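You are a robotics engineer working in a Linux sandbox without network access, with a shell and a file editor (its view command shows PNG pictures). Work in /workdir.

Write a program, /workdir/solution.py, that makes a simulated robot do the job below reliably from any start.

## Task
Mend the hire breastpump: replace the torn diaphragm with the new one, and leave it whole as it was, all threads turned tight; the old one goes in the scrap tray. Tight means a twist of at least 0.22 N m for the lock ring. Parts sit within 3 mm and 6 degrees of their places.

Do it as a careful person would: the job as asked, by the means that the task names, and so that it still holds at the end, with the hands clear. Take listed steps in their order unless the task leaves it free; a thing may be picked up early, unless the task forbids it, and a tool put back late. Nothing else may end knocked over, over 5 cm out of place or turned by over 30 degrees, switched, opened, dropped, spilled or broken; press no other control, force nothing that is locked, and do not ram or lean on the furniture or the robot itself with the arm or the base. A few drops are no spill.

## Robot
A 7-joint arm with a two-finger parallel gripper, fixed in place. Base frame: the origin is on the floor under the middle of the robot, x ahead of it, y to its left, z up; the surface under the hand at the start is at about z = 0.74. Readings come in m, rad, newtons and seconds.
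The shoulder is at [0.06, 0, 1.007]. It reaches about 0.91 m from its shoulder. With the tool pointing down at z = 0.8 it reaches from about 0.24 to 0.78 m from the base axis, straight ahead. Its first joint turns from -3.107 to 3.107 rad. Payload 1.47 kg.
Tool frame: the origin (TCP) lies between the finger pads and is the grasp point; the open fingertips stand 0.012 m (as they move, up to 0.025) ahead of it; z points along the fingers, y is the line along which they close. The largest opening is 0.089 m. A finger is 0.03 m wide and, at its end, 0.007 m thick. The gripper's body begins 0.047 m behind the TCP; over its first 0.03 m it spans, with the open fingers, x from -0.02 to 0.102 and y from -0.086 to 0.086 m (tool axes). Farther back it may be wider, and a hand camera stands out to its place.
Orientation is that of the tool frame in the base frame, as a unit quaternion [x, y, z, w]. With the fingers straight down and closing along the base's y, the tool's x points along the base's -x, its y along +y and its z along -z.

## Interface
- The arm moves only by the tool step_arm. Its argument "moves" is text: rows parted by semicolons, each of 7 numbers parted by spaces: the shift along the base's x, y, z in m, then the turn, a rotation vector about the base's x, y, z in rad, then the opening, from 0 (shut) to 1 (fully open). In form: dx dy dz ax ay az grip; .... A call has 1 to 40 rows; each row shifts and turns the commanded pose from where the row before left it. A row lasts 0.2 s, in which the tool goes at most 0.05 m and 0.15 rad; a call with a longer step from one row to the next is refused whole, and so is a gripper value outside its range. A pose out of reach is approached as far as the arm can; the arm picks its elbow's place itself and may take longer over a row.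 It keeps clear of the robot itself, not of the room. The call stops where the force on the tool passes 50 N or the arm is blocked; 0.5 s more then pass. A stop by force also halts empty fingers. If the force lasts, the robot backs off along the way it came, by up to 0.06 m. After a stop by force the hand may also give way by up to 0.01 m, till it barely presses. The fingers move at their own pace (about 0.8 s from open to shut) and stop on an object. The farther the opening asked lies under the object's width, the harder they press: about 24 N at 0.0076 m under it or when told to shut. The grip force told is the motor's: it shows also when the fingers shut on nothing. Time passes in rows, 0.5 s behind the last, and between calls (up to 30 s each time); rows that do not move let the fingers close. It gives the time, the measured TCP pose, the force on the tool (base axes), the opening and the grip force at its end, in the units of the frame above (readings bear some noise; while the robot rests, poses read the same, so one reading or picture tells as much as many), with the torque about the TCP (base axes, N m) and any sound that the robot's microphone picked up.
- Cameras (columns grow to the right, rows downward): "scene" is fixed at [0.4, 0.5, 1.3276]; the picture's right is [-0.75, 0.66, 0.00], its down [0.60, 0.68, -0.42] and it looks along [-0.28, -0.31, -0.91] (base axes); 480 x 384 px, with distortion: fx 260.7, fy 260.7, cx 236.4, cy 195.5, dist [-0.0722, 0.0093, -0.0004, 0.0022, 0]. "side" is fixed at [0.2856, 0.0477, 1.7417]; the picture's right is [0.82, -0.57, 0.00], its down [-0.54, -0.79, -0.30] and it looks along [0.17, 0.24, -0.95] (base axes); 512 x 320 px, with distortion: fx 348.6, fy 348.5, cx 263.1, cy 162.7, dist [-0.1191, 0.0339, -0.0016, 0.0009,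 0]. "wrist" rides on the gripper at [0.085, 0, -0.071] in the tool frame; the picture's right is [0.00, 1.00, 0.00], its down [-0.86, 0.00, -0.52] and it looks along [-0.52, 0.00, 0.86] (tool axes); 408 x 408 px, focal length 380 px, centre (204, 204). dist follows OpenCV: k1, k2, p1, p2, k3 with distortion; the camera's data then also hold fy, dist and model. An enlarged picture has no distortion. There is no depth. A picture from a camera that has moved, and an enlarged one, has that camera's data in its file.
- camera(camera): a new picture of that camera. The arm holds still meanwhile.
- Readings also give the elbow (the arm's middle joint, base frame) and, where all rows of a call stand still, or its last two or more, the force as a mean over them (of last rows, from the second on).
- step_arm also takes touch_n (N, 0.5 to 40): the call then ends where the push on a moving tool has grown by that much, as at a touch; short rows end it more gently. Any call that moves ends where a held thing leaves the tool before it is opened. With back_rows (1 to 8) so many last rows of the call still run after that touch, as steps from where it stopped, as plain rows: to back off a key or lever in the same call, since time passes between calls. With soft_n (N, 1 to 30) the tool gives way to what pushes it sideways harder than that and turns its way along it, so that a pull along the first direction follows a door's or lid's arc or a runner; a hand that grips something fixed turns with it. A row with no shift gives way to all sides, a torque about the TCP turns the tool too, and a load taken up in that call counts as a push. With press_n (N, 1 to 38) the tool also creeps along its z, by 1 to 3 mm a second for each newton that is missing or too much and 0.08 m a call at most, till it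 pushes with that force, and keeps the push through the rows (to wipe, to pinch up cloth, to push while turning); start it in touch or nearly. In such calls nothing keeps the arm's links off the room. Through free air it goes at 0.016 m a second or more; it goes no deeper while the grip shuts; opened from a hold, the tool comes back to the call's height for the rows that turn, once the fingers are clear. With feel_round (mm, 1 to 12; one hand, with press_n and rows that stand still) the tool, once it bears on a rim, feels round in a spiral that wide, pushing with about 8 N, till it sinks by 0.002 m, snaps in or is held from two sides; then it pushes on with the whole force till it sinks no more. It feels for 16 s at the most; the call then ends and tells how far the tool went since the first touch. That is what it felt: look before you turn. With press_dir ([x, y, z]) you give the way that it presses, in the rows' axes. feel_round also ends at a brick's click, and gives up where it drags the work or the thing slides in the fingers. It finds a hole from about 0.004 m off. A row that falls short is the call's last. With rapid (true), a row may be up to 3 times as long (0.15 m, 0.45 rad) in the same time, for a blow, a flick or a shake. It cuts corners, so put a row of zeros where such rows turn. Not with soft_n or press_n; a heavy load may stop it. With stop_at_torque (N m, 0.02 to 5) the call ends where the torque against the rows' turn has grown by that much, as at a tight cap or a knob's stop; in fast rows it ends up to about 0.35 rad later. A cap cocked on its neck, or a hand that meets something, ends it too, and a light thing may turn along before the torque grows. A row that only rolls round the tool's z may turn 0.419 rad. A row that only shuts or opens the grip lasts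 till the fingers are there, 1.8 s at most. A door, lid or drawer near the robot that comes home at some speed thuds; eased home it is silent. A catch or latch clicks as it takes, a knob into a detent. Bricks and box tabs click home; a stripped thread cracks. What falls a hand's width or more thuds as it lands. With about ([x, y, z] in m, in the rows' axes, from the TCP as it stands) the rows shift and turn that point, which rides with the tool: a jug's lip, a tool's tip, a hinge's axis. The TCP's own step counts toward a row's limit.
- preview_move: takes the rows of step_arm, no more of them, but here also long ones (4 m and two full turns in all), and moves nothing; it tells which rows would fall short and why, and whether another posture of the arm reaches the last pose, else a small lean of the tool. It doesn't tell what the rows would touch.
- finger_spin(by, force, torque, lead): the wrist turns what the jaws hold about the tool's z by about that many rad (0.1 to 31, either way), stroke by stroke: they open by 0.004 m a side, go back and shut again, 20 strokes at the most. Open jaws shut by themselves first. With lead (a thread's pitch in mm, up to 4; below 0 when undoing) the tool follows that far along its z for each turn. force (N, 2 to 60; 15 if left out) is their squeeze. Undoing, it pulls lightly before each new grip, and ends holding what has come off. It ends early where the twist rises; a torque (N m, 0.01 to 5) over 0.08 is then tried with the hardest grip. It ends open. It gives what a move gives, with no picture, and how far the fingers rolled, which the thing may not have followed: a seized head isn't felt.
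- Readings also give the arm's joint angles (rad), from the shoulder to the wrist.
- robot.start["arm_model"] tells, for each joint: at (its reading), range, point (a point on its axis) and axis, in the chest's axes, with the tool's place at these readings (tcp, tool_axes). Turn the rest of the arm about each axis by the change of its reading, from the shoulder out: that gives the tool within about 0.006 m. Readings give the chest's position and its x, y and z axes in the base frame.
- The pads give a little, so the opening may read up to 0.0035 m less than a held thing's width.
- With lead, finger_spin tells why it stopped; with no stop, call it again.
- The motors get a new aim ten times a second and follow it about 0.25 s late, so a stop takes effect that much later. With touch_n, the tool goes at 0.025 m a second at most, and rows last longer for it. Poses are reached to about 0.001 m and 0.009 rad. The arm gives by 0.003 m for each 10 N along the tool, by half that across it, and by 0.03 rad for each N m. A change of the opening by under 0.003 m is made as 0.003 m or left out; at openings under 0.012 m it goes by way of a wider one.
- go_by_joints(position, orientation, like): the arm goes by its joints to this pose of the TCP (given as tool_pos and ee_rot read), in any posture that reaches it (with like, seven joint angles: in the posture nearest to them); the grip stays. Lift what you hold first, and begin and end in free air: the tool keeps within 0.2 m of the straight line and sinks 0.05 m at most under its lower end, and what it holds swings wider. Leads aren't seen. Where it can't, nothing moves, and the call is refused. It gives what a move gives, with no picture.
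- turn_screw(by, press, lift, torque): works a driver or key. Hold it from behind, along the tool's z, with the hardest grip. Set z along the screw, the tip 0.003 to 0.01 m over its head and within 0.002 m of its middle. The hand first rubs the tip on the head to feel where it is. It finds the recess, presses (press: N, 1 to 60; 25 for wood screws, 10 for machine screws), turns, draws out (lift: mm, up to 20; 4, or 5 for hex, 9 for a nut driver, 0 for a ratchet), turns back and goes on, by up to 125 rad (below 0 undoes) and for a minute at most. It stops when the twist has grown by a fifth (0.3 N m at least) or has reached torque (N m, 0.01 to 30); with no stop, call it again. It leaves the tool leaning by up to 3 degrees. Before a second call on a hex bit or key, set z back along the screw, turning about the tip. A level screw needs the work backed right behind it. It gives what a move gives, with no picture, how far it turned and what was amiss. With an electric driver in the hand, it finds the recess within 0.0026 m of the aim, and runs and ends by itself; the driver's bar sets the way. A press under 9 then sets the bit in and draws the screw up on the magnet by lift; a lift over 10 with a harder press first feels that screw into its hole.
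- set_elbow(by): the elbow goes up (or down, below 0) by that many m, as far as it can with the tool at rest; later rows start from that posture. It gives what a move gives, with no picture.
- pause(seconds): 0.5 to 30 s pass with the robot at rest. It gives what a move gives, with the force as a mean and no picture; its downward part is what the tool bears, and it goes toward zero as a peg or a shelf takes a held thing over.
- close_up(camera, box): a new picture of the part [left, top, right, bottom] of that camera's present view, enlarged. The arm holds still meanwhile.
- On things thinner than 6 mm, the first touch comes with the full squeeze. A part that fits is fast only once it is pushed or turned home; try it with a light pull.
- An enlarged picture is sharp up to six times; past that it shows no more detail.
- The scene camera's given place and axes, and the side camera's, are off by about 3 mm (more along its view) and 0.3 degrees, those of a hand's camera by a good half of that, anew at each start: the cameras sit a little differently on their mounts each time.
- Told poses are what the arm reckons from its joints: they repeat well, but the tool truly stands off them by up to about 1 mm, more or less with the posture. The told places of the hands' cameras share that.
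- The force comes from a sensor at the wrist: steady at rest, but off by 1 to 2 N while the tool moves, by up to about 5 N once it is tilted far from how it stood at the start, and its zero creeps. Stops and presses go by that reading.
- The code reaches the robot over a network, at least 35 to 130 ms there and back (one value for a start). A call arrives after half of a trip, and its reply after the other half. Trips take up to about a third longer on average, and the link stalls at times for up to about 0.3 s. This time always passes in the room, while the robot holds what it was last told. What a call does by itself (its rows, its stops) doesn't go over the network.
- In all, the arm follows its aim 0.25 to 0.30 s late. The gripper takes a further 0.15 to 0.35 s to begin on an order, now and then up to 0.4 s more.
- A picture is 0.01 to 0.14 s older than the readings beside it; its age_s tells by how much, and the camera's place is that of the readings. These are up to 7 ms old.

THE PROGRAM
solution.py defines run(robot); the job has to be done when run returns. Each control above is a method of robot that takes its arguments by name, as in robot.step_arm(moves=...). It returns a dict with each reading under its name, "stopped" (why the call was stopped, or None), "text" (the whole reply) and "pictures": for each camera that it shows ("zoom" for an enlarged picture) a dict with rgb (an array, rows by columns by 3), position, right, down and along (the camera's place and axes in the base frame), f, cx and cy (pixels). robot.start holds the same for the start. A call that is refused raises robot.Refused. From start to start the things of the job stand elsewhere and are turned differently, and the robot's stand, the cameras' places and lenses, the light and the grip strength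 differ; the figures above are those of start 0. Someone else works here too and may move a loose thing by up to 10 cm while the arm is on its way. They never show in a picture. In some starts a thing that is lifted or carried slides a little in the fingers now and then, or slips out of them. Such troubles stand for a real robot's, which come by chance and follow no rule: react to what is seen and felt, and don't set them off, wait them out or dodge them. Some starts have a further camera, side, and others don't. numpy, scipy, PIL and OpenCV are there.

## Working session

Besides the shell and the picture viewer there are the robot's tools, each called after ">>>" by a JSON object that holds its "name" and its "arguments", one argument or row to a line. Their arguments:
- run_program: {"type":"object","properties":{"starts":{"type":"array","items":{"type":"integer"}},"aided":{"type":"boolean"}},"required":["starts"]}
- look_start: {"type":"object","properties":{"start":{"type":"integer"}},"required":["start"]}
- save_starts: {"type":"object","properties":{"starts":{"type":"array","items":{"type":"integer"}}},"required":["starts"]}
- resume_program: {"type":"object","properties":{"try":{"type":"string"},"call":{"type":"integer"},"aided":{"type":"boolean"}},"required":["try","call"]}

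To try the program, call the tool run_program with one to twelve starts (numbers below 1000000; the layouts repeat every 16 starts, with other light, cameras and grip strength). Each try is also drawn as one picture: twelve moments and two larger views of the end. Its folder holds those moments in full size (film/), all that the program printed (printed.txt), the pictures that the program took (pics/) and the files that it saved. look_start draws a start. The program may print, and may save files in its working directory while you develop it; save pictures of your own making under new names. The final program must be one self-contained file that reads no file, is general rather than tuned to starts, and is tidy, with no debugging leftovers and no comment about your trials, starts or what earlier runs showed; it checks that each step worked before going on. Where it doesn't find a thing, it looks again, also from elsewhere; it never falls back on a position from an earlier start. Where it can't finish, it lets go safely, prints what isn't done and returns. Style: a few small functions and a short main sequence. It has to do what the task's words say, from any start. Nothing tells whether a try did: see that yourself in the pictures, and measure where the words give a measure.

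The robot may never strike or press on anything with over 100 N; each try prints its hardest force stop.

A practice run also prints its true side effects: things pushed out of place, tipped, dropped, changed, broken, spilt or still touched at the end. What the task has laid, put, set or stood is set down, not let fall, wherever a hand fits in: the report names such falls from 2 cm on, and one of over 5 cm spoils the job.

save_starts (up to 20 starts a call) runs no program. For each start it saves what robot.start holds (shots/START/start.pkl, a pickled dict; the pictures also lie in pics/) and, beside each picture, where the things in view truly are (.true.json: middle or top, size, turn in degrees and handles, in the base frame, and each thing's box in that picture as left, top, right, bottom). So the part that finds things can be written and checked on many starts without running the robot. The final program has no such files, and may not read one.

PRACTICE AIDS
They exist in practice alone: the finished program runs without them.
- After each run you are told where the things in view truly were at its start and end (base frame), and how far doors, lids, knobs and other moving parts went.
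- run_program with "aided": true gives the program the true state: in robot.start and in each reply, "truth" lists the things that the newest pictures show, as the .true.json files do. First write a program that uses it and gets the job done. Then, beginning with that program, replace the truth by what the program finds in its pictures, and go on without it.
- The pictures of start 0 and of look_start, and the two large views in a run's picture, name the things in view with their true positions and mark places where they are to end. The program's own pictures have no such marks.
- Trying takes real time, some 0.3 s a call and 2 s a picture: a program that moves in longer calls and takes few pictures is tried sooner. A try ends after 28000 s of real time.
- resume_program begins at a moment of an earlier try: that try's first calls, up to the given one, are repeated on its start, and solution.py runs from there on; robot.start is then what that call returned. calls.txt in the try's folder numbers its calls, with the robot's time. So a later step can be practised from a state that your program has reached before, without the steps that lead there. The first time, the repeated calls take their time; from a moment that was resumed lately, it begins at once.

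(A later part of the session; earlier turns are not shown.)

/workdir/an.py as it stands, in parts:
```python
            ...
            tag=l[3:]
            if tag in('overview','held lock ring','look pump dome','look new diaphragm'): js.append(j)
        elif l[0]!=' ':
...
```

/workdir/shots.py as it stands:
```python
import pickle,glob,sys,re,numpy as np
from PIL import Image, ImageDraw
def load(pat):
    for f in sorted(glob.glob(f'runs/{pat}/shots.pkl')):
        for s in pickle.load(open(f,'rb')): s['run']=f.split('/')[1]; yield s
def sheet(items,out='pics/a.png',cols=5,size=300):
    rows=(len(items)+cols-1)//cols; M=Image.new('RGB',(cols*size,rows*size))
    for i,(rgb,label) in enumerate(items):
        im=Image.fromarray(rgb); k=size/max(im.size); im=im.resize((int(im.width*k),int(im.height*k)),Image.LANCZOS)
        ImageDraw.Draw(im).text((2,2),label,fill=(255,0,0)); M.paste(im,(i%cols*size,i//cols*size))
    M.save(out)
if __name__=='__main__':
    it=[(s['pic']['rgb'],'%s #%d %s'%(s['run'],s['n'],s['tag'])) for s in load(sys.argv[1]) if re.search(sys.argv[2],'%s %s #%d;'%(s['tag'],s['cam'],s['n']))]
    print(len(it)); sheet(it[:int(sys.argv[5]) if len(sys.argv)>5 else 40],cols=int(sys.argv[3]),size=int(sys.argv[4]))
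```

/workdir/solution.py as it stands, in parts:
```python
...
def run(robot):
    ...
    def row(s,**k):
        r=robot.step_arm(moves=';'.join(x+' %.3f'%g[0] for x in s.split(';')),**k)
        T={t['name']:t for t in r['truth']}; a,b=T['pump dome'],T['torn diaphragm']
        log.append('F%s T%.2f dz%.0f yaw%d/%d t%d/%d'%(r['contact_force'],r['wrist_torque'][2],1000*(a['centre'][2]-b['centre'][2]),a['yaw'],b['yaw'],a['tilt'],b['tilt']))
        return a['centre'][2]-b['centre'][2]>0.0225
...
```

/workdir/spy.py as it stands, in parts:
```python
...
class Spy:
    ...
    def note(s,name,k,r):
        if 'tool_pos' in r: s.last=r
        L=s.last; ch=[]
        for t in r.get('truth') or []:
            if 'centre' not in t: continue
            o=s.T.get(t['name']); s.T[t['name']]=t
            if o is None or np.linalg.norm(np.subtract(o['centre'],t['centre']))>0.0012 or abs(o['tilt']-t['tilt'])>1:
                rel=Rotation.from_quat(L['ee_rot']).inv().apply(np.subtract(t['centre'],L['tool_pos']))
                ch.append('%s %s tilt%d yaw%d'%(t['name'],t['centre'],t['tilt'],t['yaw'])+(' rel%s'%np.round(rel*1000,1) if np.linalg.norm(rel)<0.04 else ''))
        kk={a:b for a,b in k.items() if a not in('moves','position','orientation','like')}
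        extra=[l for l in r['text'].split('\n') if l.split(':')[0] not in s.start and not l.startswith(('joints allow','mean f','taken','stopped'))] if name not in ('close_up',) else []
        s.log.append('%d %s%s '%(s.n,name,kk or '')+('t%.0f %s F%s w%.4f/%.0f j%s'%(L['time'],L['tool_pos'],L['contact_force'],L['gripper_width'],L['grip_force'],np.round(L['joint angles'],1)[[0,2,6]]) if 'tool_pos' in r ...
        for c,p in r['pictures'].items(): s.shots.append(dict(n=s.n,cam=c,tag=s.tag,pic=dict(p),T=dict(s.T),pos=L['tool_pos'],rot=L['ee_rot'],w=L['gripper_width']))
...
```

```bash
cd /workdir
cat > vis.py <<'E'
"""Mend the hire breastpump: swap the torn diaphragm for the new one and close the pump again."""
from collections import namedtuple

import cv2
import numpy as np
from scipy import ndimage
from scipy.optimize import least_squares
from scipy.spatial.transform import Rotation

UP = np.array([0.0, 0.0, 1.0])
UPRIGHT = Rotation.identity()

# The robot.
OPEN = 0.0888            # largest opening of the fingers
HALF_FINGER = 0.015      # half of a finger's width

# Heights. A part's place is its foot: the middle of its underside.
TABLE = 0.74
TRAY_FLOOR = TABLE + 0.004
TRAY_RIM = TABLE + 0.028
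PUMP_TOP = TABLE + 0.068
DIAPHRAGM_SEAT = PUMP_TOP + 0.005
DOME_SEAT = PUMP_TOP + 0.0185
RING_TIGHT = PUMP_TOP + 0.008
RING_LOOSE = PUMP_TOP + 0.014


# ---------------------------------------------------------------- colours (logarithmic RGB)

def is_purple(c):
    return (c[..., 0] - c[..., 1] > 0.1) & (c[..., 2] - c[..., 1] > 0.3) & (c[..., 2] > c[..., 0])


def is_yellow(c):
    return (c[..., 1] - c[..., 2] > 0.4) & (c[..., 0] - c[..., 2] > 0.5)


def is_red(c):
    return (c[..., 0] - c[..., 1] > 0.5) & (c[..., 0] - c[..., 2] > 0.5) & ~is_yellow(c)


def is_plain(c):
    return ~(is_purple(c) | is_yellow(c) | is_red(c))


def lighter(a, b):
    return (a - b).mean(axis=-1)


# A round part is a set of circles (radius, height over its foot): those that make its outline,
# the edge of its mouth, and a band on its face. `paint` tests the colours on, within and around
# that band. The fingers take it where it is `width` wide, their tips `grip` over its foot.
Part = namedtuple("Part", "name outline mouth band paint width grip height")

RING = Part("lock ring", [(0.030, 0.0), (0.030, 0.015)], (0.0208, 0.017), (0.026, 0.017),
            lambda band, core, around: is_purple(band), 0.060, 0.002, 0.017)
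DOME = Part("dome", [(0.026, 0.0), (0.026, 0.003), (0.020, 0.021), (0.015, 0.026)],
            (0.020, 0.003), (0.023, 0.003),
            lambda band, core, around: is_plain(band) & (lighter(band, core) < 0.1),
            0.040, 0.006, 0.034)
NEW = Part("new diaphragm", [(0.026, 0.011), (0.026, 0.0135)], (0.019, 0.0135), (0.0225, 0.0135),
           lambda band, core, around: is_plain(band) & (lighter(band, core) > 0.03)
           & (lighter(around, band) < 0.2), 0.012, 0.0155, 0.029)
TORN = NEW._replace(name="torn diaphragm", paint=lambda band, core, around: is_yellow(band))
NECK = Part("neck", [(0.026, 0.0), (0.026, 0.016)], (0.021, 0.016), (0.0235, 0.016),
            lambda band, core, around: is_plain(band) & (lighter(around, band) > 0.15),
            0.052, 0.0, 0.016)

Sighting = namedtuple("Sighting", "foot rot score")

ANGLES = np.linspace(0, 2 * np.pi, 48, endpoint=False)
SPOKES = np.stack([np.cos(ANGLES), np.sin(ANGLES), 0 * ANGLES], axis=-1)


def at(point, z):
    return np.array([point[0], point[1], z])


def grid(middle, reach, step, z):
    """Points of a level square around `middle`, as rows by columns by 3."""
    line = np.arange(-reach, reach + step / 2, step)
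    return np.stack(np.meshgrid(middle[0] + line, middle[1] + line, [z], indexing="ij"), -1)[:, :, 0]


# ---------------------------------------------------------------- seeing

class View:
    """A picture, read at points of the base frame."""

    def __init__(self, picture, shift=0.0, hidden=()):
        self.picture = picture
        self.eye = np.array(picture["position"]) + shift
        self.axes = np.array([picture["right"], picture["down"], picture["along"]])
        smooth = cv2.GaussianBlur(picture["rgb"].astype(np.float32), (0, 0), 0.8)
        self.colours = np.log(smooth + 8)
        self.clear = np.ones(smooth.shape[:2], np.uint8)
        for corners in hidden:
            cv2.fillConvexPoly(self.clear, cv2.convexHull(self.pixels(corners).astype(np.int32)), 0)
        slope = (ndimage.gaussian_filter(self.colours, (2, 2, 0), order=(0, 1, 0))
                 + 1j * ndimage.gaussian_filter(self.colours, (2, 2, 0), order=(1, 0, 0)))
        edges = self.clear * (slope ** 2).sum(-1) / ((abs(slope) ** 2).sum(-1) + 0.015 ** 2)
        self.edges = np.dstack([edges.real, edges.imag])  # twice the edges' direction, as a vector

    def pixels(self, points):
        pic = self.picture
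        seen = (points - self.eye) @ self.axes.T
        x, y = np.moveaxis(seen[..., :2] / np.maximum(seen[..., 2:], 1e-3), -1, 0)
        if "dist" in pic:
            k1, k2, p1, p2, k3 = pic["dist"]
            r = np.minimum(x * x + y * y, 3)
            scale = 1 + r * (k1 + r * (k2 + r * k3)) + 2 * (p1 * y + p2 * x)
            x, y = x * scale + p2 * r, y * scale + p1 * r
        return np.stack([pic["cx"] + pic["f"] * x, pic["cy"] + pic.get("fy", pic["f"]) * y], -1)

    def read(self, layer, points):
        """A layer's values at rows by columns of points; zero outside the picture."""
        return cv2.remap(layer, self.pixels(points).astype(np.float32), None, cv2.INTER_LINEAR)

    def normals(self, points, tangents):
        """Unit normals in the picture, as complex numbers, of edges along these tangents."""
        across = (self.pixels(points + 0.001 * tangents) - self.pixels(points)) @ [1j, -1]
        return across / np.maximum(abs(across), 1e-9)


def circle(ring, spokes):
    return ring[..., :1] * spokes + ring[..., 1:] * UP


def edge_points(view, part, feet, rot, spokes=SPOKES):
    """The part's outline and mouth as seen with its foot at each of `feet`: points, outward
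    directions and tangents."""
    rings = np.array(part.outline)
    sight = rot.inv().apply(view.eye - feet)
    slant = (sight @ spokes.T / sight[:, 2:])[..., None]
    outline = circle(rings[np.argmax(rings[:, 0] - rings[:, 1] * slant, axis=-1)], spokes)
    mouth = np.broadcast_to(circle(np.array(part.mouth), spokes), outline.shape)
    points = feet[:, None] + np.concatenate([outline, mouth], axis=1) @ rot.as_matrix().T
    both = np.vstack([spokes, spokes])
    return points, rot.apply(both), rot.apply(np.cross(UP, both))


def edge_match(view, part, feet, rot):
    """For each foot, the share of the part's edges that the picture shows there."""
    points, _, tangents = edge_points(view, part, feet, rot, SPOKES[::2])
    found = view.read(view.edges, points) @ [1, 1j]
    return (found / view.normals(points, tangents) ** 2).real.mean(axis=1)


def paint_match(view, part, feet):
    """For each foot, the share of the upright part's face that has the right colours."""
    radius, height = part.band
    colours = [view.read(view.colours, feet[:, None] + circle(np.array([r, height]), SPOKES[::4]))
               for r in (radius, radius - 0.008, radius + 0.012)]
    return (part.paint(*colours) & (colours[0][..., 0] > 0)).mean(axis=1)


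def refine(view, part, foot, rot, shifts, turns=()):
    """Fit the part's edges to the picture's, shifting along and turning about the given axes."""
    shifts, turns = np.reshape(shifts, (-1, 3)), np.reshape(turns, (-1, 3))

    def moved(change):
        turn = Rotation.from_rotvec(change[len(shifts):] @ turns * 0.03)
        return foot + change[:len(shifts)] @ shifts * 0.001, turn

    def misfit(change):
        new_foot, turn = moved(change)
        gap = view.pixels(new_foot + turn.apply(points - foot)) - targets
        return np.r_[weights * (gap @ [1, 1j] / normals).real, 0.05 * change]

    for reach in (0.002, 0.0012, 0.0008):
        (points,), outward, tangents = edge_points(view, part, foot[None], rot)
        across = points[:, None] + np.linspace(-reach, reach, 41)[:, None] * outward[:, None]
        half = 0.0004 * outward[:, None]
        jump = view.read(view.colours, across + half) - view.read(view.colours, across - half)
        jump = np.linalg.norm(jump, axis=-1)
        best = jump.argmax(axis=1)
        targets = view.pixels(across[np.arange(len(best)), best])
        normals = view.normals(points, tangents)
        weights = (np.minimum(jump.max(axis=1) / 0.1, 1) * (best % 40 > 0)
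                   * view.read(view.clear, across).min(axis=1))
        fit = least_squares(misfit, np.zeros(len(shifts) + len(turns)), loss="cauchy", f_scale=0.6)
        foot, turn = moved(fit.x)
        rot = turn * rot
    return Sighting(foot, rot, edge_match(view, part, foot[None], rot)[0])


def spot(view, part, near, reach, levels):
    """The best match for the upright part within `reach` of a place, at one of the heights."""
    step = np.clip(np.linalg.norm(view.eye - near) / 130, 0.001, 0.004)
    best = Sighting(near, UPRIGHT, 0.0)
    places = np.concatenate([grid(near, reach, step, z).reshape(-1, 3) for z in levels])
    for feet in np.array_split(places, len(places) // 5000 + 1):
        feet = feet[paint_match(view, part, feet) > 0.55]
        if len(feet):
            scores = edge_match(view, part, feet, UPRIGHT)
            if scores.max() > best.score:
                best = Sighting(feet[scores.argmax()], UPRIGHT, scores.max())
    return refine(view, part, best.foot, UPRIGHT, np.eye(3)[:2]) if best.score else best


def spot_held(view, part, foot, rot, tool):
    """The part between the fingers: it may have slid along the pads and turned about their axis."""
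    x, y, z = tool.as_matrix().T
    slides = grid((0, 0), 0.012, 0.00075, 0).reshape(-1, 3) @ [x, z, y]
    fits = []
    for pitch in np.linspace(-0.4, 0.4, 11):
        turned = Rotation.from_rotvec(pitch * y) * rot
        scores = edge_match(view, part, foot + slides, turned)
        scores -= 0.1 * abs(pitch) + 3 * np.linalg.norm(slides, axis=1)
        fits.append(Sighting(foot + slides[scores.argmax()], turned, scores.max()))
    best = max(fits, key=lambda fit: fit.score)
    return refine(view, part, best.foot, best.rot, [x, y, z], [y])


def tip_ahead(width):
    """How far the fingertips stand ahead of the TCP: they swing forward as they close."""
    return np.sqrt(0.055 ** 2 - (width / 2 - 0.009) ** 2) - 0.030


def finger_corners(pos, rot, width):
    """For each finger, the corners of a wedge around it."""
    inner, tip = width / 2 - 0.001, tip_ahead(width) + 0.001
    wedge = [(inner, tip), (inner + 0.009, tip), (inner, -0.035), (inner + 0.028, -0.035)]
    return [pos + rot.apply([(x, side * y, z) for x in (-0.017, 0.017) for y, z in wedge])
            for side in (-1, 1)]
E
cat > ev.py <<'E'
from vis import *
import shots,sys,time,collections
P={'lock ring':RING,'pump dome':DOME,'new diaphragm':NEW,'torn diaphragm':TORN}
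def foot(s,n):
    t=s['T'][n]; return np.array(t['centre'])-[0,0,t['size'][2]/2]
def view(s,d=np.zeros(3)):
    R=Rotation.from_quat(s['rot']); return View(s['pic'],R.apply(d),finger_corners(np.array(s['pos']),R,s['w'])),R
def draw(v,part,f):
    im=cv2.resize(v.picture['rgb'],None,fx=2,fy=2); im[cv2.resize(v.clear,None,fx=2,fy=2)==0]//=2
    for p in v.pixels(edge_points(v,part,f.foot[None],f.rot)[0][0]): cv2.circle(im,tuple(np.round(p*2+.5).astype(int).tolist()),2,(0,255,0),-1)
    return im
if __name__=='__main__':
    runs=collections.defaultdict(list)
    for s in shots.load(sys.argv[1]):
        if s['cam']=='wrist' and s['tag']: runs[s['run']].append(s)
    res=collections.defaultdict(list); ims=collections.defaultdict(list)
    for run,S in runs.items():
        E=[]
        for s in S:
            n=[k for k in P if s['tag'].endswith(k)]
            if n and s['tag'].startswith('look') and s['T'][n[0]]['tilt']<2 and n[0]!='pump dome':
                v,R=view(s); t=foot(s,n[0]); f=spot(v,P[n[0]],t,0.01,[t[2]])
                if f.score>.5: f=refine(v,P[n[0]],f.foot,f.rot,np.eye(3)); E.append(R.inv().apply(t-f.foot))
        if not E: continue
        d=np.median(E,0); print(run,np.round(d*1000,1),end='; ')
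        for s in S:
            n=[k for k in P if s['tag'].endswith(k)]
            if not n or s['T'][n[0]]['tilt']>2: continue
            n=n[0]; v,R=view(s,d); t=foot(s,n); k=s['tag'].split()[0]; jobs=[]
            if k in('look','placed','final'): jobs.append((P[n],t))
            elif k in('target','over','held') and np.linalg.norm(t-s['pos'])<.05 and abs(s['w']-P[n].width)<.003:
                f=spot_held(v,P[n],t+R.apply([.002,0,-.002]),UPRIGHT,R); key='%s %s'%(s['tag'][:-len(n)],n)
                res[key].append([*R.inv().apply(f.foot-t)*1000,np.degrees(R.inv().apply(f.rot.as_rotvec())[1]),f.score]); ims[key].append((draw(v,P[n],f),run+' %.2f'%f.score))
            if s['tag']=='target neck new diaphragm': jobs.append((NECK,at(foot(S[0],'torn diaphragm'),PUMP_TOP)))
            for part,t in jobs:
                f=spot(v,part,t+[.01,.01,0],0.03,[t[2]]); g=refine(v,part,f.foot,f.rot,np.eye(3)); key='lying %s %s'%(part.name,'pump' if t[2]>.8 else 'table')
                res[key].append([*R.inv().apply(f.foot-t)[:2]*1000,(g.foot-t)[2]*1000,0,f.score]); ims[key].append((draw(v,part,f),run+' %.2f'%f.score))
    print(); np.set_printoptions(precision=2,suppress=True)
    for k,r in sorted(res.items()):
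        r=np.array(r); m=np.median(r,0); print('%-30s n%d med'%(k,len(r)),m,'mad',1.48*np.median(abs(r-m),0)[:4],'minscore',np.sort(r[:,4])[:3])
    import pickle; pickle.dump(dict(ims),open('ims.pkl','wb')) if len(sys.argv)>2 else 0
E
sed -i 's/ims\[key\].append((draw(\(v,[A-Za-z[]*\]\?,f\)),/ims[key].append((cv2.resize(draw(\1),(408,408),interpolation=cv2.INTER_AREA),/g' ev.py; time python3 ev.py '01[23]*' 1
```

```text
012_start0 [ 1.4 -1.3 -3.8]; 012_start12 [-1.   0.9  2.2]; 012_start5 [-0.9 -1.2  0.7]; 013_start1 [-1.4 -0.8 -2.4]; 013_start10 [ 1.8 -0.1 -0.1]; 013_start11 [ 1.6 -2.  -1.4]; 013_start13 [ 1.3 -0.2  0.5]; 013_start14 [-3.2  1.1  0. ]; 013_start2 [ 0.3 -2.6 -2.2]; 013_start3 [-0.2 -0.6  1.4]; 013_start4 [ 1.4 -0.5 -2.4]; 013_start6 [-2.3 -2.1  1.1]; 013_start8 [-1.4  1.1 -0.9]; 013_start9 [-1.2  0.1 -0.1]; 
held  lock ring                n26 med [-0.38  0.06 -0.05 -1.55  0.8 ] mad [0.82 0.51 0.57 0.56] minscore [0.76 0.76 0.77]
held  new diaphragm            n13 med [-0.26  0.06  0.15  0.25  0.36] mad [0.63 0.54 0.52 0.26] minscore [0.15 0.33 0.34]
held  pump dome                n26 med [-0.27  0.07 -0.31 -2.06  0.43] mad [0.7  0.46 0.9  1.28] minscore [0.28 0.29 0.29]
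held  torn diaphragm           n9 med [-1.43  0.17 -0.02 -3.74  0.36] mad [0.75 0.29 0.97 1.24] minscore [0.32 0.32 0.33]
lying dome pump                n27 med [ 0.34  0.1  -1.23  0.    0.52] mad [0.57 0.63 0.9  0.  ] minscore [0.44 0.46 0.47]
lying dome table               n26 med [ 0.06  0.08 -0.53  0.    0.69] mad [0.29 0.53 0.53 0.  ] minscore [0.49 0.5  0.57]
lying lock ring pump           n31 med [0.23 0.02 0.8  0.   0.77] mad [0.59 0.27 0.53 0.  ] minscore [0.7  0.71 0.73]
lying lock ring table          n36 med [0.05 0.05 0.14 0.   0.93] mad [0.45 0.43 0.24 0.  ] minscore [0.87 0.88 0.89]
lying neck pump                n11 med [ 0.87 -0.01  0.76  0.    0.91] mad [0.44 0.27 0.29 0.  ] minscore [0.75 0.89 0.89]
lying new diaphragm pump       n13 med [ 0.03  0.   -1.93  0.    0.96] mad [0.27 0.25 0.42 0.  ] minscore [0.86 0.95 0.95]
lying new diaphragm table      n18 med [ 0.12 -0.02 -0.39  0.    0.99] mad [0.31 0.35 0.61 0.  ] minscore [0.81 0.91 0.93]
lying torn diaphragm pump      n8 med [ 0.2   0.12 -2.61  0.    0.98] mad [0.14 0.29 0.2  0.  ] minscore [0.98 0.98 0.98]
lying torn diaphragm table     n38 med [ 0.21 12.7  -1.05  0.    0.  ] mad [2.73 2.04 1.37 0.  ] minscore [0. 0. 0.]
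over neck  lock ring           n11 med [ 0.01  0.33 -0.18 -1.55  0.82] mad [0.42 0.37 0.78 0.39] minscore [0.8  0.8  0.81]
over neck  new diaphragm       n13 med [-0.39  0.26  0.48 -3.19  0.34] mad [0.99 0.58 0.75 4.51] minscore [0.13 0.31 0.31]
over neck  pump dome           n12 med [-0.69  0.24 -0.35 -2.79  0.33] mad [0.76 0.28 1.37 1.43] minscore [0.27 0.27 0.29]
over table  lock ring          n14 med [-0.42  0.12  0.04 -1.06  0.81] mad [0.45 0.3  0.55 0.67] minscore [0.76 0.77 0.77]
over table  pump dome          n14 med [-0.05  0.2  -0.18 -1.93  0.48] mad [0.47 0.36 0.84 0.87] minscore [0.23 0.39 0.44]
over tray  torn diaphragm      n6 med [ 0.3   0.11 -1.68 -1.88  0.37] mad [0.39 0.41 0.84 0.4 ] minscore [0.34 0.35 0.35]
target neck  lock ring         n12 med [-0.42  0.19 -0.03 -1.63  0.82] mad [0.44 0.49 0.37 0.27] minscore [0.78 0.78 0.79]
target neck  new diaphragm     n10 med [-0.66  0.22  0.79 -0.22  0.35] mad [0.73 0.22 0.8  0.33] minscore [0.29 0.31 0.34]
target neck  pump dome         n12 med [-0.82  0.04  0.08 -2.67  0.36] mad [1.16 0.15 0.67 1.27] minscore [0.26 0.29 0.33]
target table  lock ring        n14 med [-0.2   0.35  0.25 -0.73  0.81] mad [0.39 0.38 0.9  0.59] minscore [0.7  0.74 0.76]
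target table  pump dome        n14 med [-0.58 -0.    0.66 -1.99  0.48] mad [0.98 0.39 1.45 3.4 ] minscore [0.31 0.36 0.44]
target tray  torn diaphragm    n5 med [-0.68  0.12 -0.03 -2.45  0.34] mad [0.59 0.87 1.21 1.65] minscore [0.32 0.32 0.34]
real	0m39.632s
user	0m37.668s
sys	0m2.361s
```

```bash
cd /workdir; cat > dims.py <<'E'
from ev import *
import json
from PIL import Image
# zoomed side views of run 002, with model circles drawn
out=[]
for n,foot0,circles,part in (('018',[0.32,0.581,0.74],[(0.026,0.011),(0.026,0.0135),(0.019,0.0135),(0.006,0.029),(0.015,0)],NEW),('010',[0.279,0.353,0.816],[(0.03,0),(0.03,0.015),(0.0208,0.017),(0.02,0.0105+0.021),(0.015,0.0105+0.026),(0.026,-0.008)],RING)):
    pic=json.load(open(f'runs/002_start0/pics/{n}_zoom.json')); pic['rgb']=np.array(Image.open(f'runs/002_start0/pics/{n}_zoom.png').convert('RGB'))
    v=View(pic); F=np.array(foot0)+np.stack(np.meshgrid(*[np.arange(-.006,.006,.0005)]*3),-1).reshape(-1,3)
    f=F[edge_match(v,part,F,UPRIGHT).argmax()]; f=refine(v,part,f,UPRIGHT,np.eye(3)); print(f.foot,f.score)
    im=cv2.resize(cv2.convertScaleAbs(pic['rgb'],alpha=1.6),None,fx=2,fy=2,interpolation=cv2.INTER_CUBIC)
    for c in circles:
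        for p in v.pixels(f.foot+circle(np.array(c),SPOKES)): cv2.circle(im,tuple(np.round(p*2+.5).astype(int).tolist()),1,(0,255,0),-1)
    out.append((im,n))
shots.sheet(out,cols=2,size=700)
res=collections.defaultdict(list)
for s in shots.load('01[23]*'):
    n=[k for k in P if s['tag'].endswith(k)]
    if not n or s['cam']!='wrist' or s['T'][n[0]]['tilt']>1: continue
    part,t=P[n[0]],foot(s,n[0])
    if s['tag']=='target neck new diaphragm':
        p=s['T']['hire breastpump']; y=np.radians(p['yaw']); part,t=NECK,at(np.array(p['centre'])+0.012*np.array([-np.sin(y),np.cos(y),0]),PUMP_TOP)
    elif not s['tag'].startswith(('look','placed')): continue
    v,R=view(s); f=spot(v,part,t,0.01,[t[2]])
    if f.score<.4: continue
    f=refine(v,part,f.foot,f.rot,np.eye(3)); (pts,),o,_=edge_points(v,part,f.foot[None],f.rot)
    T=np.linspace(-.0015,.0015,61); A=pts[:,None]+T[:,None]*o[:,None]; h=.0004*o[:,None]
    e=T[np.linalg.norm(v.read(v.colours,A+h)-v.read(v.colours,A-h),axis=-1).argmax(1)]*1000
    c=R.inv().apply(o)[:,0]; m=np.arange(96)>=48
    res[part.name+(' pump' if t[2]>.8 else ' table')].append([np.median(e[k&q]) for k in(~m,m) for q in (c>.6,abs(c)<.5,c<-.6)])
for k,r in sorted(res.items()): print(k,'outline near/side/far, mouth near/side/far',np.round(np.median(r,0),2))
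E
python3 dims.py
```

```text
[0.3239637  0.5830686  0.73748755] 0.7815405284730268
[0.28170432 0.35515636 0.81362079] 0.44570353386132283
dome pump outline near/side/far, mouth near/side/far [ 0.   -0.1   0.03  0.03 -0.25  0.18]
dome table outline near/side/far, mouth near/side/far [-0.07  0.03  0.09  0.1  -0.2   0.  ]
lock ring pump outline near/side/far, mouth near/side/far [-0.98 -0.02  0.05  0.1   0.15  0.72]
lock ring table outline near/side/far, mouth near/side/far [-0.1   0.31  0.1   0.05 -0.2   0.  ]
neck pump outline near/side/far, mouth near/side/far [-0.75  0.   -0.05  0.05  0.03  0.1 ]
new diaphragm pump outline near/side/far, mouth near/side/far [ 0.    0.12  0.05 -0.02 -0.05 -0.1 ]
new diaphragm table outline near/side/far, mouth near/side/far [-0.01  0.18  0.05 -0.01 -0.09 -0.1 ]
torn diaphragm pump outline near/side/far, mouth near/side/far [-0.01  0.08 -0.04 -0.02  0.    0.01]
torn diaphragm table outline near/side/far, mouth near/side/far [-0.1   0.19  0.05  0.04 -0.05 -0.14]
```

View /workdir/pics/a.png

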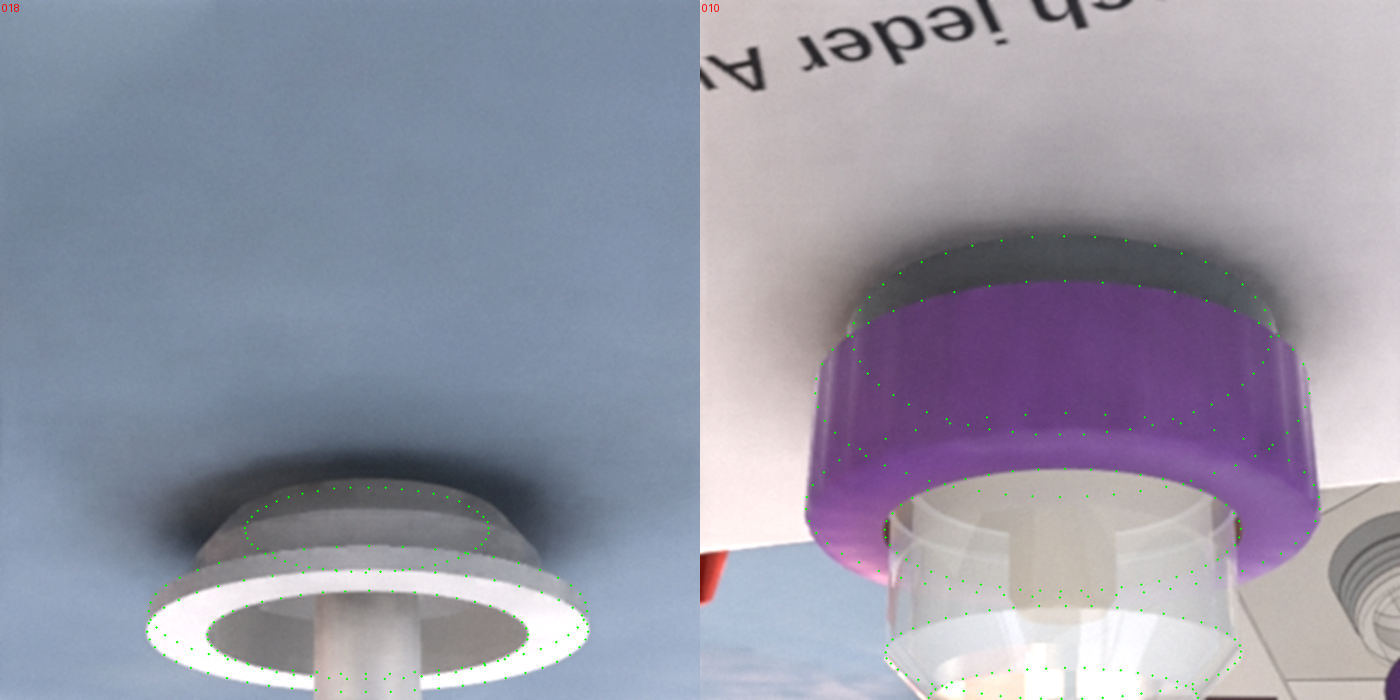

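```bash
cd /workdir && cat vis.py
```

```text
"""Mend the hire breastpump: swap the torn diaphragm for the new one and close the pump again."""
from collections import namedtuple

import cv2
import numpy as np
from scipy import ndimage
from scipy.optimize import least_squares
from scipy.spatial.transform import Rotation

UP = np.array([0.0, 0.0, 1.0])
UPRIGHT = Rotation.identity()

# The robot.
OPEN = 0.0888            # largest opening of the fingers
HALF_FINGER = 0.015      # half of a finger's width

# Heights. A part's place is its foot: the middle of its underside.
TABLE = 0.74
TRAY_FLOOR = TABLE + 0.004
TRAY_RIM = TABLE + 0.028
PUMP_TOP = TABLE + 0.068
DIAPHRAGM_SEAT = PUMP_TOP + 0.005
DOME_SEAT = PUMP_TOP + 0.0185
RING_TIGHT = PUMP_TOP + 0.008
RING_LOOSE = PUMP_TOP + 0.014


# ---------------------------------------------------------------- colours (logarithmic RGB)

def is_purple(c):
    return (c[..., 0] - c[..., 1] > 0.1) & (c[..., 2] - c[..., 1] > 0.3) & (c[..., 2] > c[..., 0])


def is_yellow(c):
    return (c[..., 1] - c[..., 2] > 0.4) & (c[..., 0] - c[..., 2] > 0.5)


def is_red(c):
    return (c[..., 0] - c[..., 1] > 0.5) & (c[..., 0] - c[..., 2] > 0.5) & ~is_yellow(c)


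def is_plain(c):
    return ~(is_purple(c) | is_yellow(c) | is_red(c))


def lighter(a, b):
    return (a - b).mean(axis=-1)


# A round part is a set of circles (radius, height over its foot): those that make its outline,
# the edge of its mouth, and a band on its face. `paint` tests the colours on, within and around
# that band. The fingers take it where it is `width` wide, their tips `grip` over its foot.
Part = namedtuple("Part", "name outline mouth band paint width grip height")

RING = Part("lock ring", [(0.030, 0.0), (0.030, 0.015)], (0.0208, 0.017), (0.026, 0.017),
            lambda band, core, around: is_purple(band), 0.060, 0.002, 0.017)
DOME = Part("dome", [(0.026, 0.0), (0.026, 0.003), (0.020, 0.021), (0.015, 0.026)],
            (0.020, 0.003), (0.023, 0.003),
            lambda band, core, around: is_plain(band) & (lighter(band, core) < 0.1),
            0.040, 0.006, 0.034)
NEW = Part("new diaphragm", [(0.026, 0.011), (0.026, 0.0135)], (0.019, 0.0135), (0.0225, 0.0135),
           lambda band, core, around: is_plain(band) & (lighter(band, core) > 0.03)
           & (lighter(around, band) < 0.2), 0.012, 0.0155, 0.029)
TORN = NEW._replace(name="torn diaphragm", paint=lambda band, core, around: is_yellow(band))
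NECK = Part("neck", [(0.026, 0.0), (0.026, 0.016)], (0.021, 0.016), (0.0235, 0.016),
            lambda band, core, around: is_plain(band) & (lighter(around, band) > 0.15),
            0.052, 0.0, 0.016)

Sighting = namedtuple("Sighting", "foot rot score")

ANGLES = np.linspace(0, 2 * np.pi, 48, endpoint=False)
SPOKES = np.stack([np.cos(ANGLES), np.sin(ANGLES), 0 * ANGLES], axis=-1)


def at(point, z):
    return np.array([point[0], point[1], z])


def grid(middle, reach, step, z):
    """Points of a level square around `middle`, as rows by columns by 3."""
    line = np.arange(-reach, reach + step / 2, step)
    return np.stack(np.meshgrid(middle[0] + line, middle[1] + line, [z], indexing="ij"), -1)[:, :, 0]


# ---------------------------------------------------------------- seeing

class View:
    """A picture, read at points of the base frame."""

    def __init__(self, picture, shift=0.0, hidden=()):
        self.picture = picture
        self.eye = np.array(picture["position"]) + shift
        self.axes = np.array([picture["right"], picture["down"], picture["along"]])
        smooth = cv2.GaussianBlur(picture["rgb"].astype(np.float32), (0, 0), 0.8)
        self.colours = np.log(smooth + 8)
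        self.clear = np.ones(smooth.shape[:2], np.uint8)
        for corners in hidden:
            cv2.fillConvexPoly(self.clear, cv2.convexHull(self.pixels(corners).astype(np.int32)), 0)
        slope = (ndimage.gaussian_filter(self.colours, (2, 2, 0), order=(0, 1, 0))
                 + 1j * ndimage.gaussian_filter(self.colours, (2, 2, 0), order=(1, 0, 0)))
        edges = self.clear * (slope ** 2).sum(-1) / ((abs(slope) ** 2).sum(-1) + 0.015 ** 2)
        self.edges = np.dstack([edges.real, edges.imag])  # twice the edges' direction, as a vector

    def pixels(self, points):
        pic = self.picture
        seen = (points - self.eye) @ self.axes.T
        x, y = np.moveaxis(seen[..., :2] / np.maximum(seen[..., 2:], 1e-3), -1, 0)
        if "dist" in pic:
            k1, k2, p1, p2, k3 = pic["dist"]
            r = np.minimum(x * x + y * y, 3)
            scale = 1 + r * (k1 + r * (k2 + r * k3)) + 2 * (p1 * y + p2 * x)
            x, y = x * scale + p2 * r, y * scale + p1 * r
        return np.stack([pic["cx"] + pic["f"] * x, pic["cy"] + pic.get("fy", pic["f"]) * y], -1)

    def read(self, layer, points):
        """A layer's values at rows by columns of points; zero outside the picture."""
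        return cv2.remap(layer, self.pixels(points).astype(np.float32), None, cv2.INTER_LINEAR)

    def normals(self, points, tangents):
        """Unit normals in the picture, as complex numbers, of edges along these tangents."""
        across = (self.pixels(points + 0.001 * tangents) - self.pixels(points)) @ [1j, -1]
        return across / np.maximum(abs(across), 1e-9)


def circle(ring, spokes):
    return ring[..., :1] * spokes + ring[..., 1:] * UP


def edge_points(view, part, feet, rot, spokes=SPOKES):
    """The part's outline and mouth as seen with its foot at each of `feet`: points, outward
    directions and tangents."""
    rings = np.array(part.outline)
    sight = rot.inv().apply(view.eye - feet)
    slant = (sight @ spokes.T / sight[:, 2:])[..., None]
    outline = circle(rings[np.argmax(rings[:, 0] - rings[:, 1] * slant, axis=-1)], spokes)
    mouth = np.broadcast_to(circle(np.array(part.mouth), spokes), outline.shape)
    points = feet[:, None] + np.concatenate([outline, mouth], axis=1) @ rot.as_matrix().T
    both = np.vstack([spokes, spokes])
    return points, rot.apply(both), rot.apply(np.cross(UP, both))


def edge_match(view, part, feet, rot):
    """For each foot, the share of the part's edges that the picture shows there."""
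    points, _, tangents = edge_points(view, part, feet, rot, SPOKES[::2])
    found = view.read(view.edges, points) @ [1, 1j]
    return (found / view.normals(points, tangents) ** 2).real.mean(axis=1)


def paint_match(view, part, feet):
    """For each foot, the share of the upright part's face that has the right colours."""
    radius, height = part.band
    colours = [view.read(view.colours, feet[:, None] + circle(np.array([r, height]), SPOKES[::4]))
               for r in (radius, radius - 0.008, radius + 0.012)]
    return (part.paint(*colours) & (colours[0][..., 0] > 0)).mean(axis=1)


def refine(view, part, foot, rot, shifts, turns=()):
    """Fit the part's edges to the picture's, shifting along and turning about the given axes."""
    shifts, turns = np.reshape(shifts, (-1, 3)), np.reshape(turns, (-1, 3))

    def moved(change):
        turn = Rotation.from_rotvec(change[len(shifts):] @ turns * 0.03)
        return foot + change[:len(shifts)] @ shifts * 0.001, turn

    def misfit(change):
        new_foot, turn = moved(change)
        gap = view.pixels(new_foot + turn.apply(points - foot)) - targets
        return np.r_[weights * (gap @ [1, 1j] / normals).real, 0.05 * change]

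    for reach in (0.002, 0.0012, 0.0008):
        (points,), outward, tangents = edge_points(view, part, foot[None], rot)
        across = points[:, None] + np.linspace(-reach, reach, 41)[:, None] * outward[:, None]
        half = 0.0004 * outward[:, None]
        jump = view.read(view.colours, across + half) - view.read(view.colours, across - half)
        jump = np.linalg.norm(jump, axis=-1)
        best = jump.argmax(axis=1)
        targets = view.pixels(across[np.arange(len(best)), best])
        normals = view.normals(points, tangents)
        weights = (np.minimum(jump.max(axis=1) / 0.1, 1) * (best % 40 > 0)
                   * view.read(view.clear, across).min(axis=1))
        fit = least_squares(misfit, np.zeros(len(shifts) + len(turns)), loss="cauchy", f_scale=0.6)
        foot, turn = moved(fit.x)
        rot = turn * rot
    return Sighting(foot, rot, edge_match(view, part, foot[None], rot)[0])


def spot(view, part, near, reach, levels):
    """The best match for the upright part within `reach` of a place, at one of the heights."""
    step = np.clip(np.linalg.norm(view.eye - near) / 130, 0.001, 0.004)
    best = Sighting(near, UPRIGHT, 0.0)
    places = np.concatenate([grid(near, reach, step, z).reshape(-1, 3) for z in levels])
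    for feet in np.array_split(places, len(places) // 5000 + 1):
        feet = feet[paint_match(view, part, feet) > 0.55]
        if len(feet):
            scores = edge_match(view, part, feet, UPRIGHT)
            if scores.max() > best.score:
                best = Sighting(feet[scores.argmax()], UPRIGHT, scores.max())
    return refine(view, part, best.foot, UPRIGHT, np.eye(3)[:2]) if best.score else best


def spot_held(view, part, foot, rot, tool):
    """The part between the fingers: it may have slid along the pads and turned about their axis."""
    x, y, z = tool.as_matrix().T
    slides = grid((0, 0), 0.012, 0.00075, 0).reshape(-1, 3) @ [x, z, y]
    fits = []
    for pitch in np.linspace(-0.4, 0.4, 11):
        turned = Rotation.from_rotvec(pitch * y) * rot
        scores = edge_match(view, part, foot + slides, turned)
        scores -= 0.1 * abs(pitch) + 3 * np.linalg.norm(slides, axis=1)
        fits.append(Sighting(foot + slides[scores.argmax()], turned, scores.max()))
    best = max(fits, key=lambda fit: fit.score)
    return refine(view, part, best.foot, best.rot, [x, y, z], [y])


def tip_ahead(width):
    """How far the fingertips stand ahead of the TCP: they swing forward as they close."""
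    return np.sqrt(0.055 ** 2 - (width / 2 - 0.009) ** 2) - 0.030


def finger_corners(pos, rot, width):
    """For each finger, the corners of a wedge around it."""
    inner, tip = width / 2 - 0.001, tip_ahead(width) + 0.001
    wedge = [(inner, tip), (inner + 0.009, tip), (inner, -0.035), (inner + 0.028, -0.035)]
    return [pos + rot.apply([(x, side * y, z) for x in (-0.017, 0.017) for y, z in wedge])
            for side in (-1, 1)]
```

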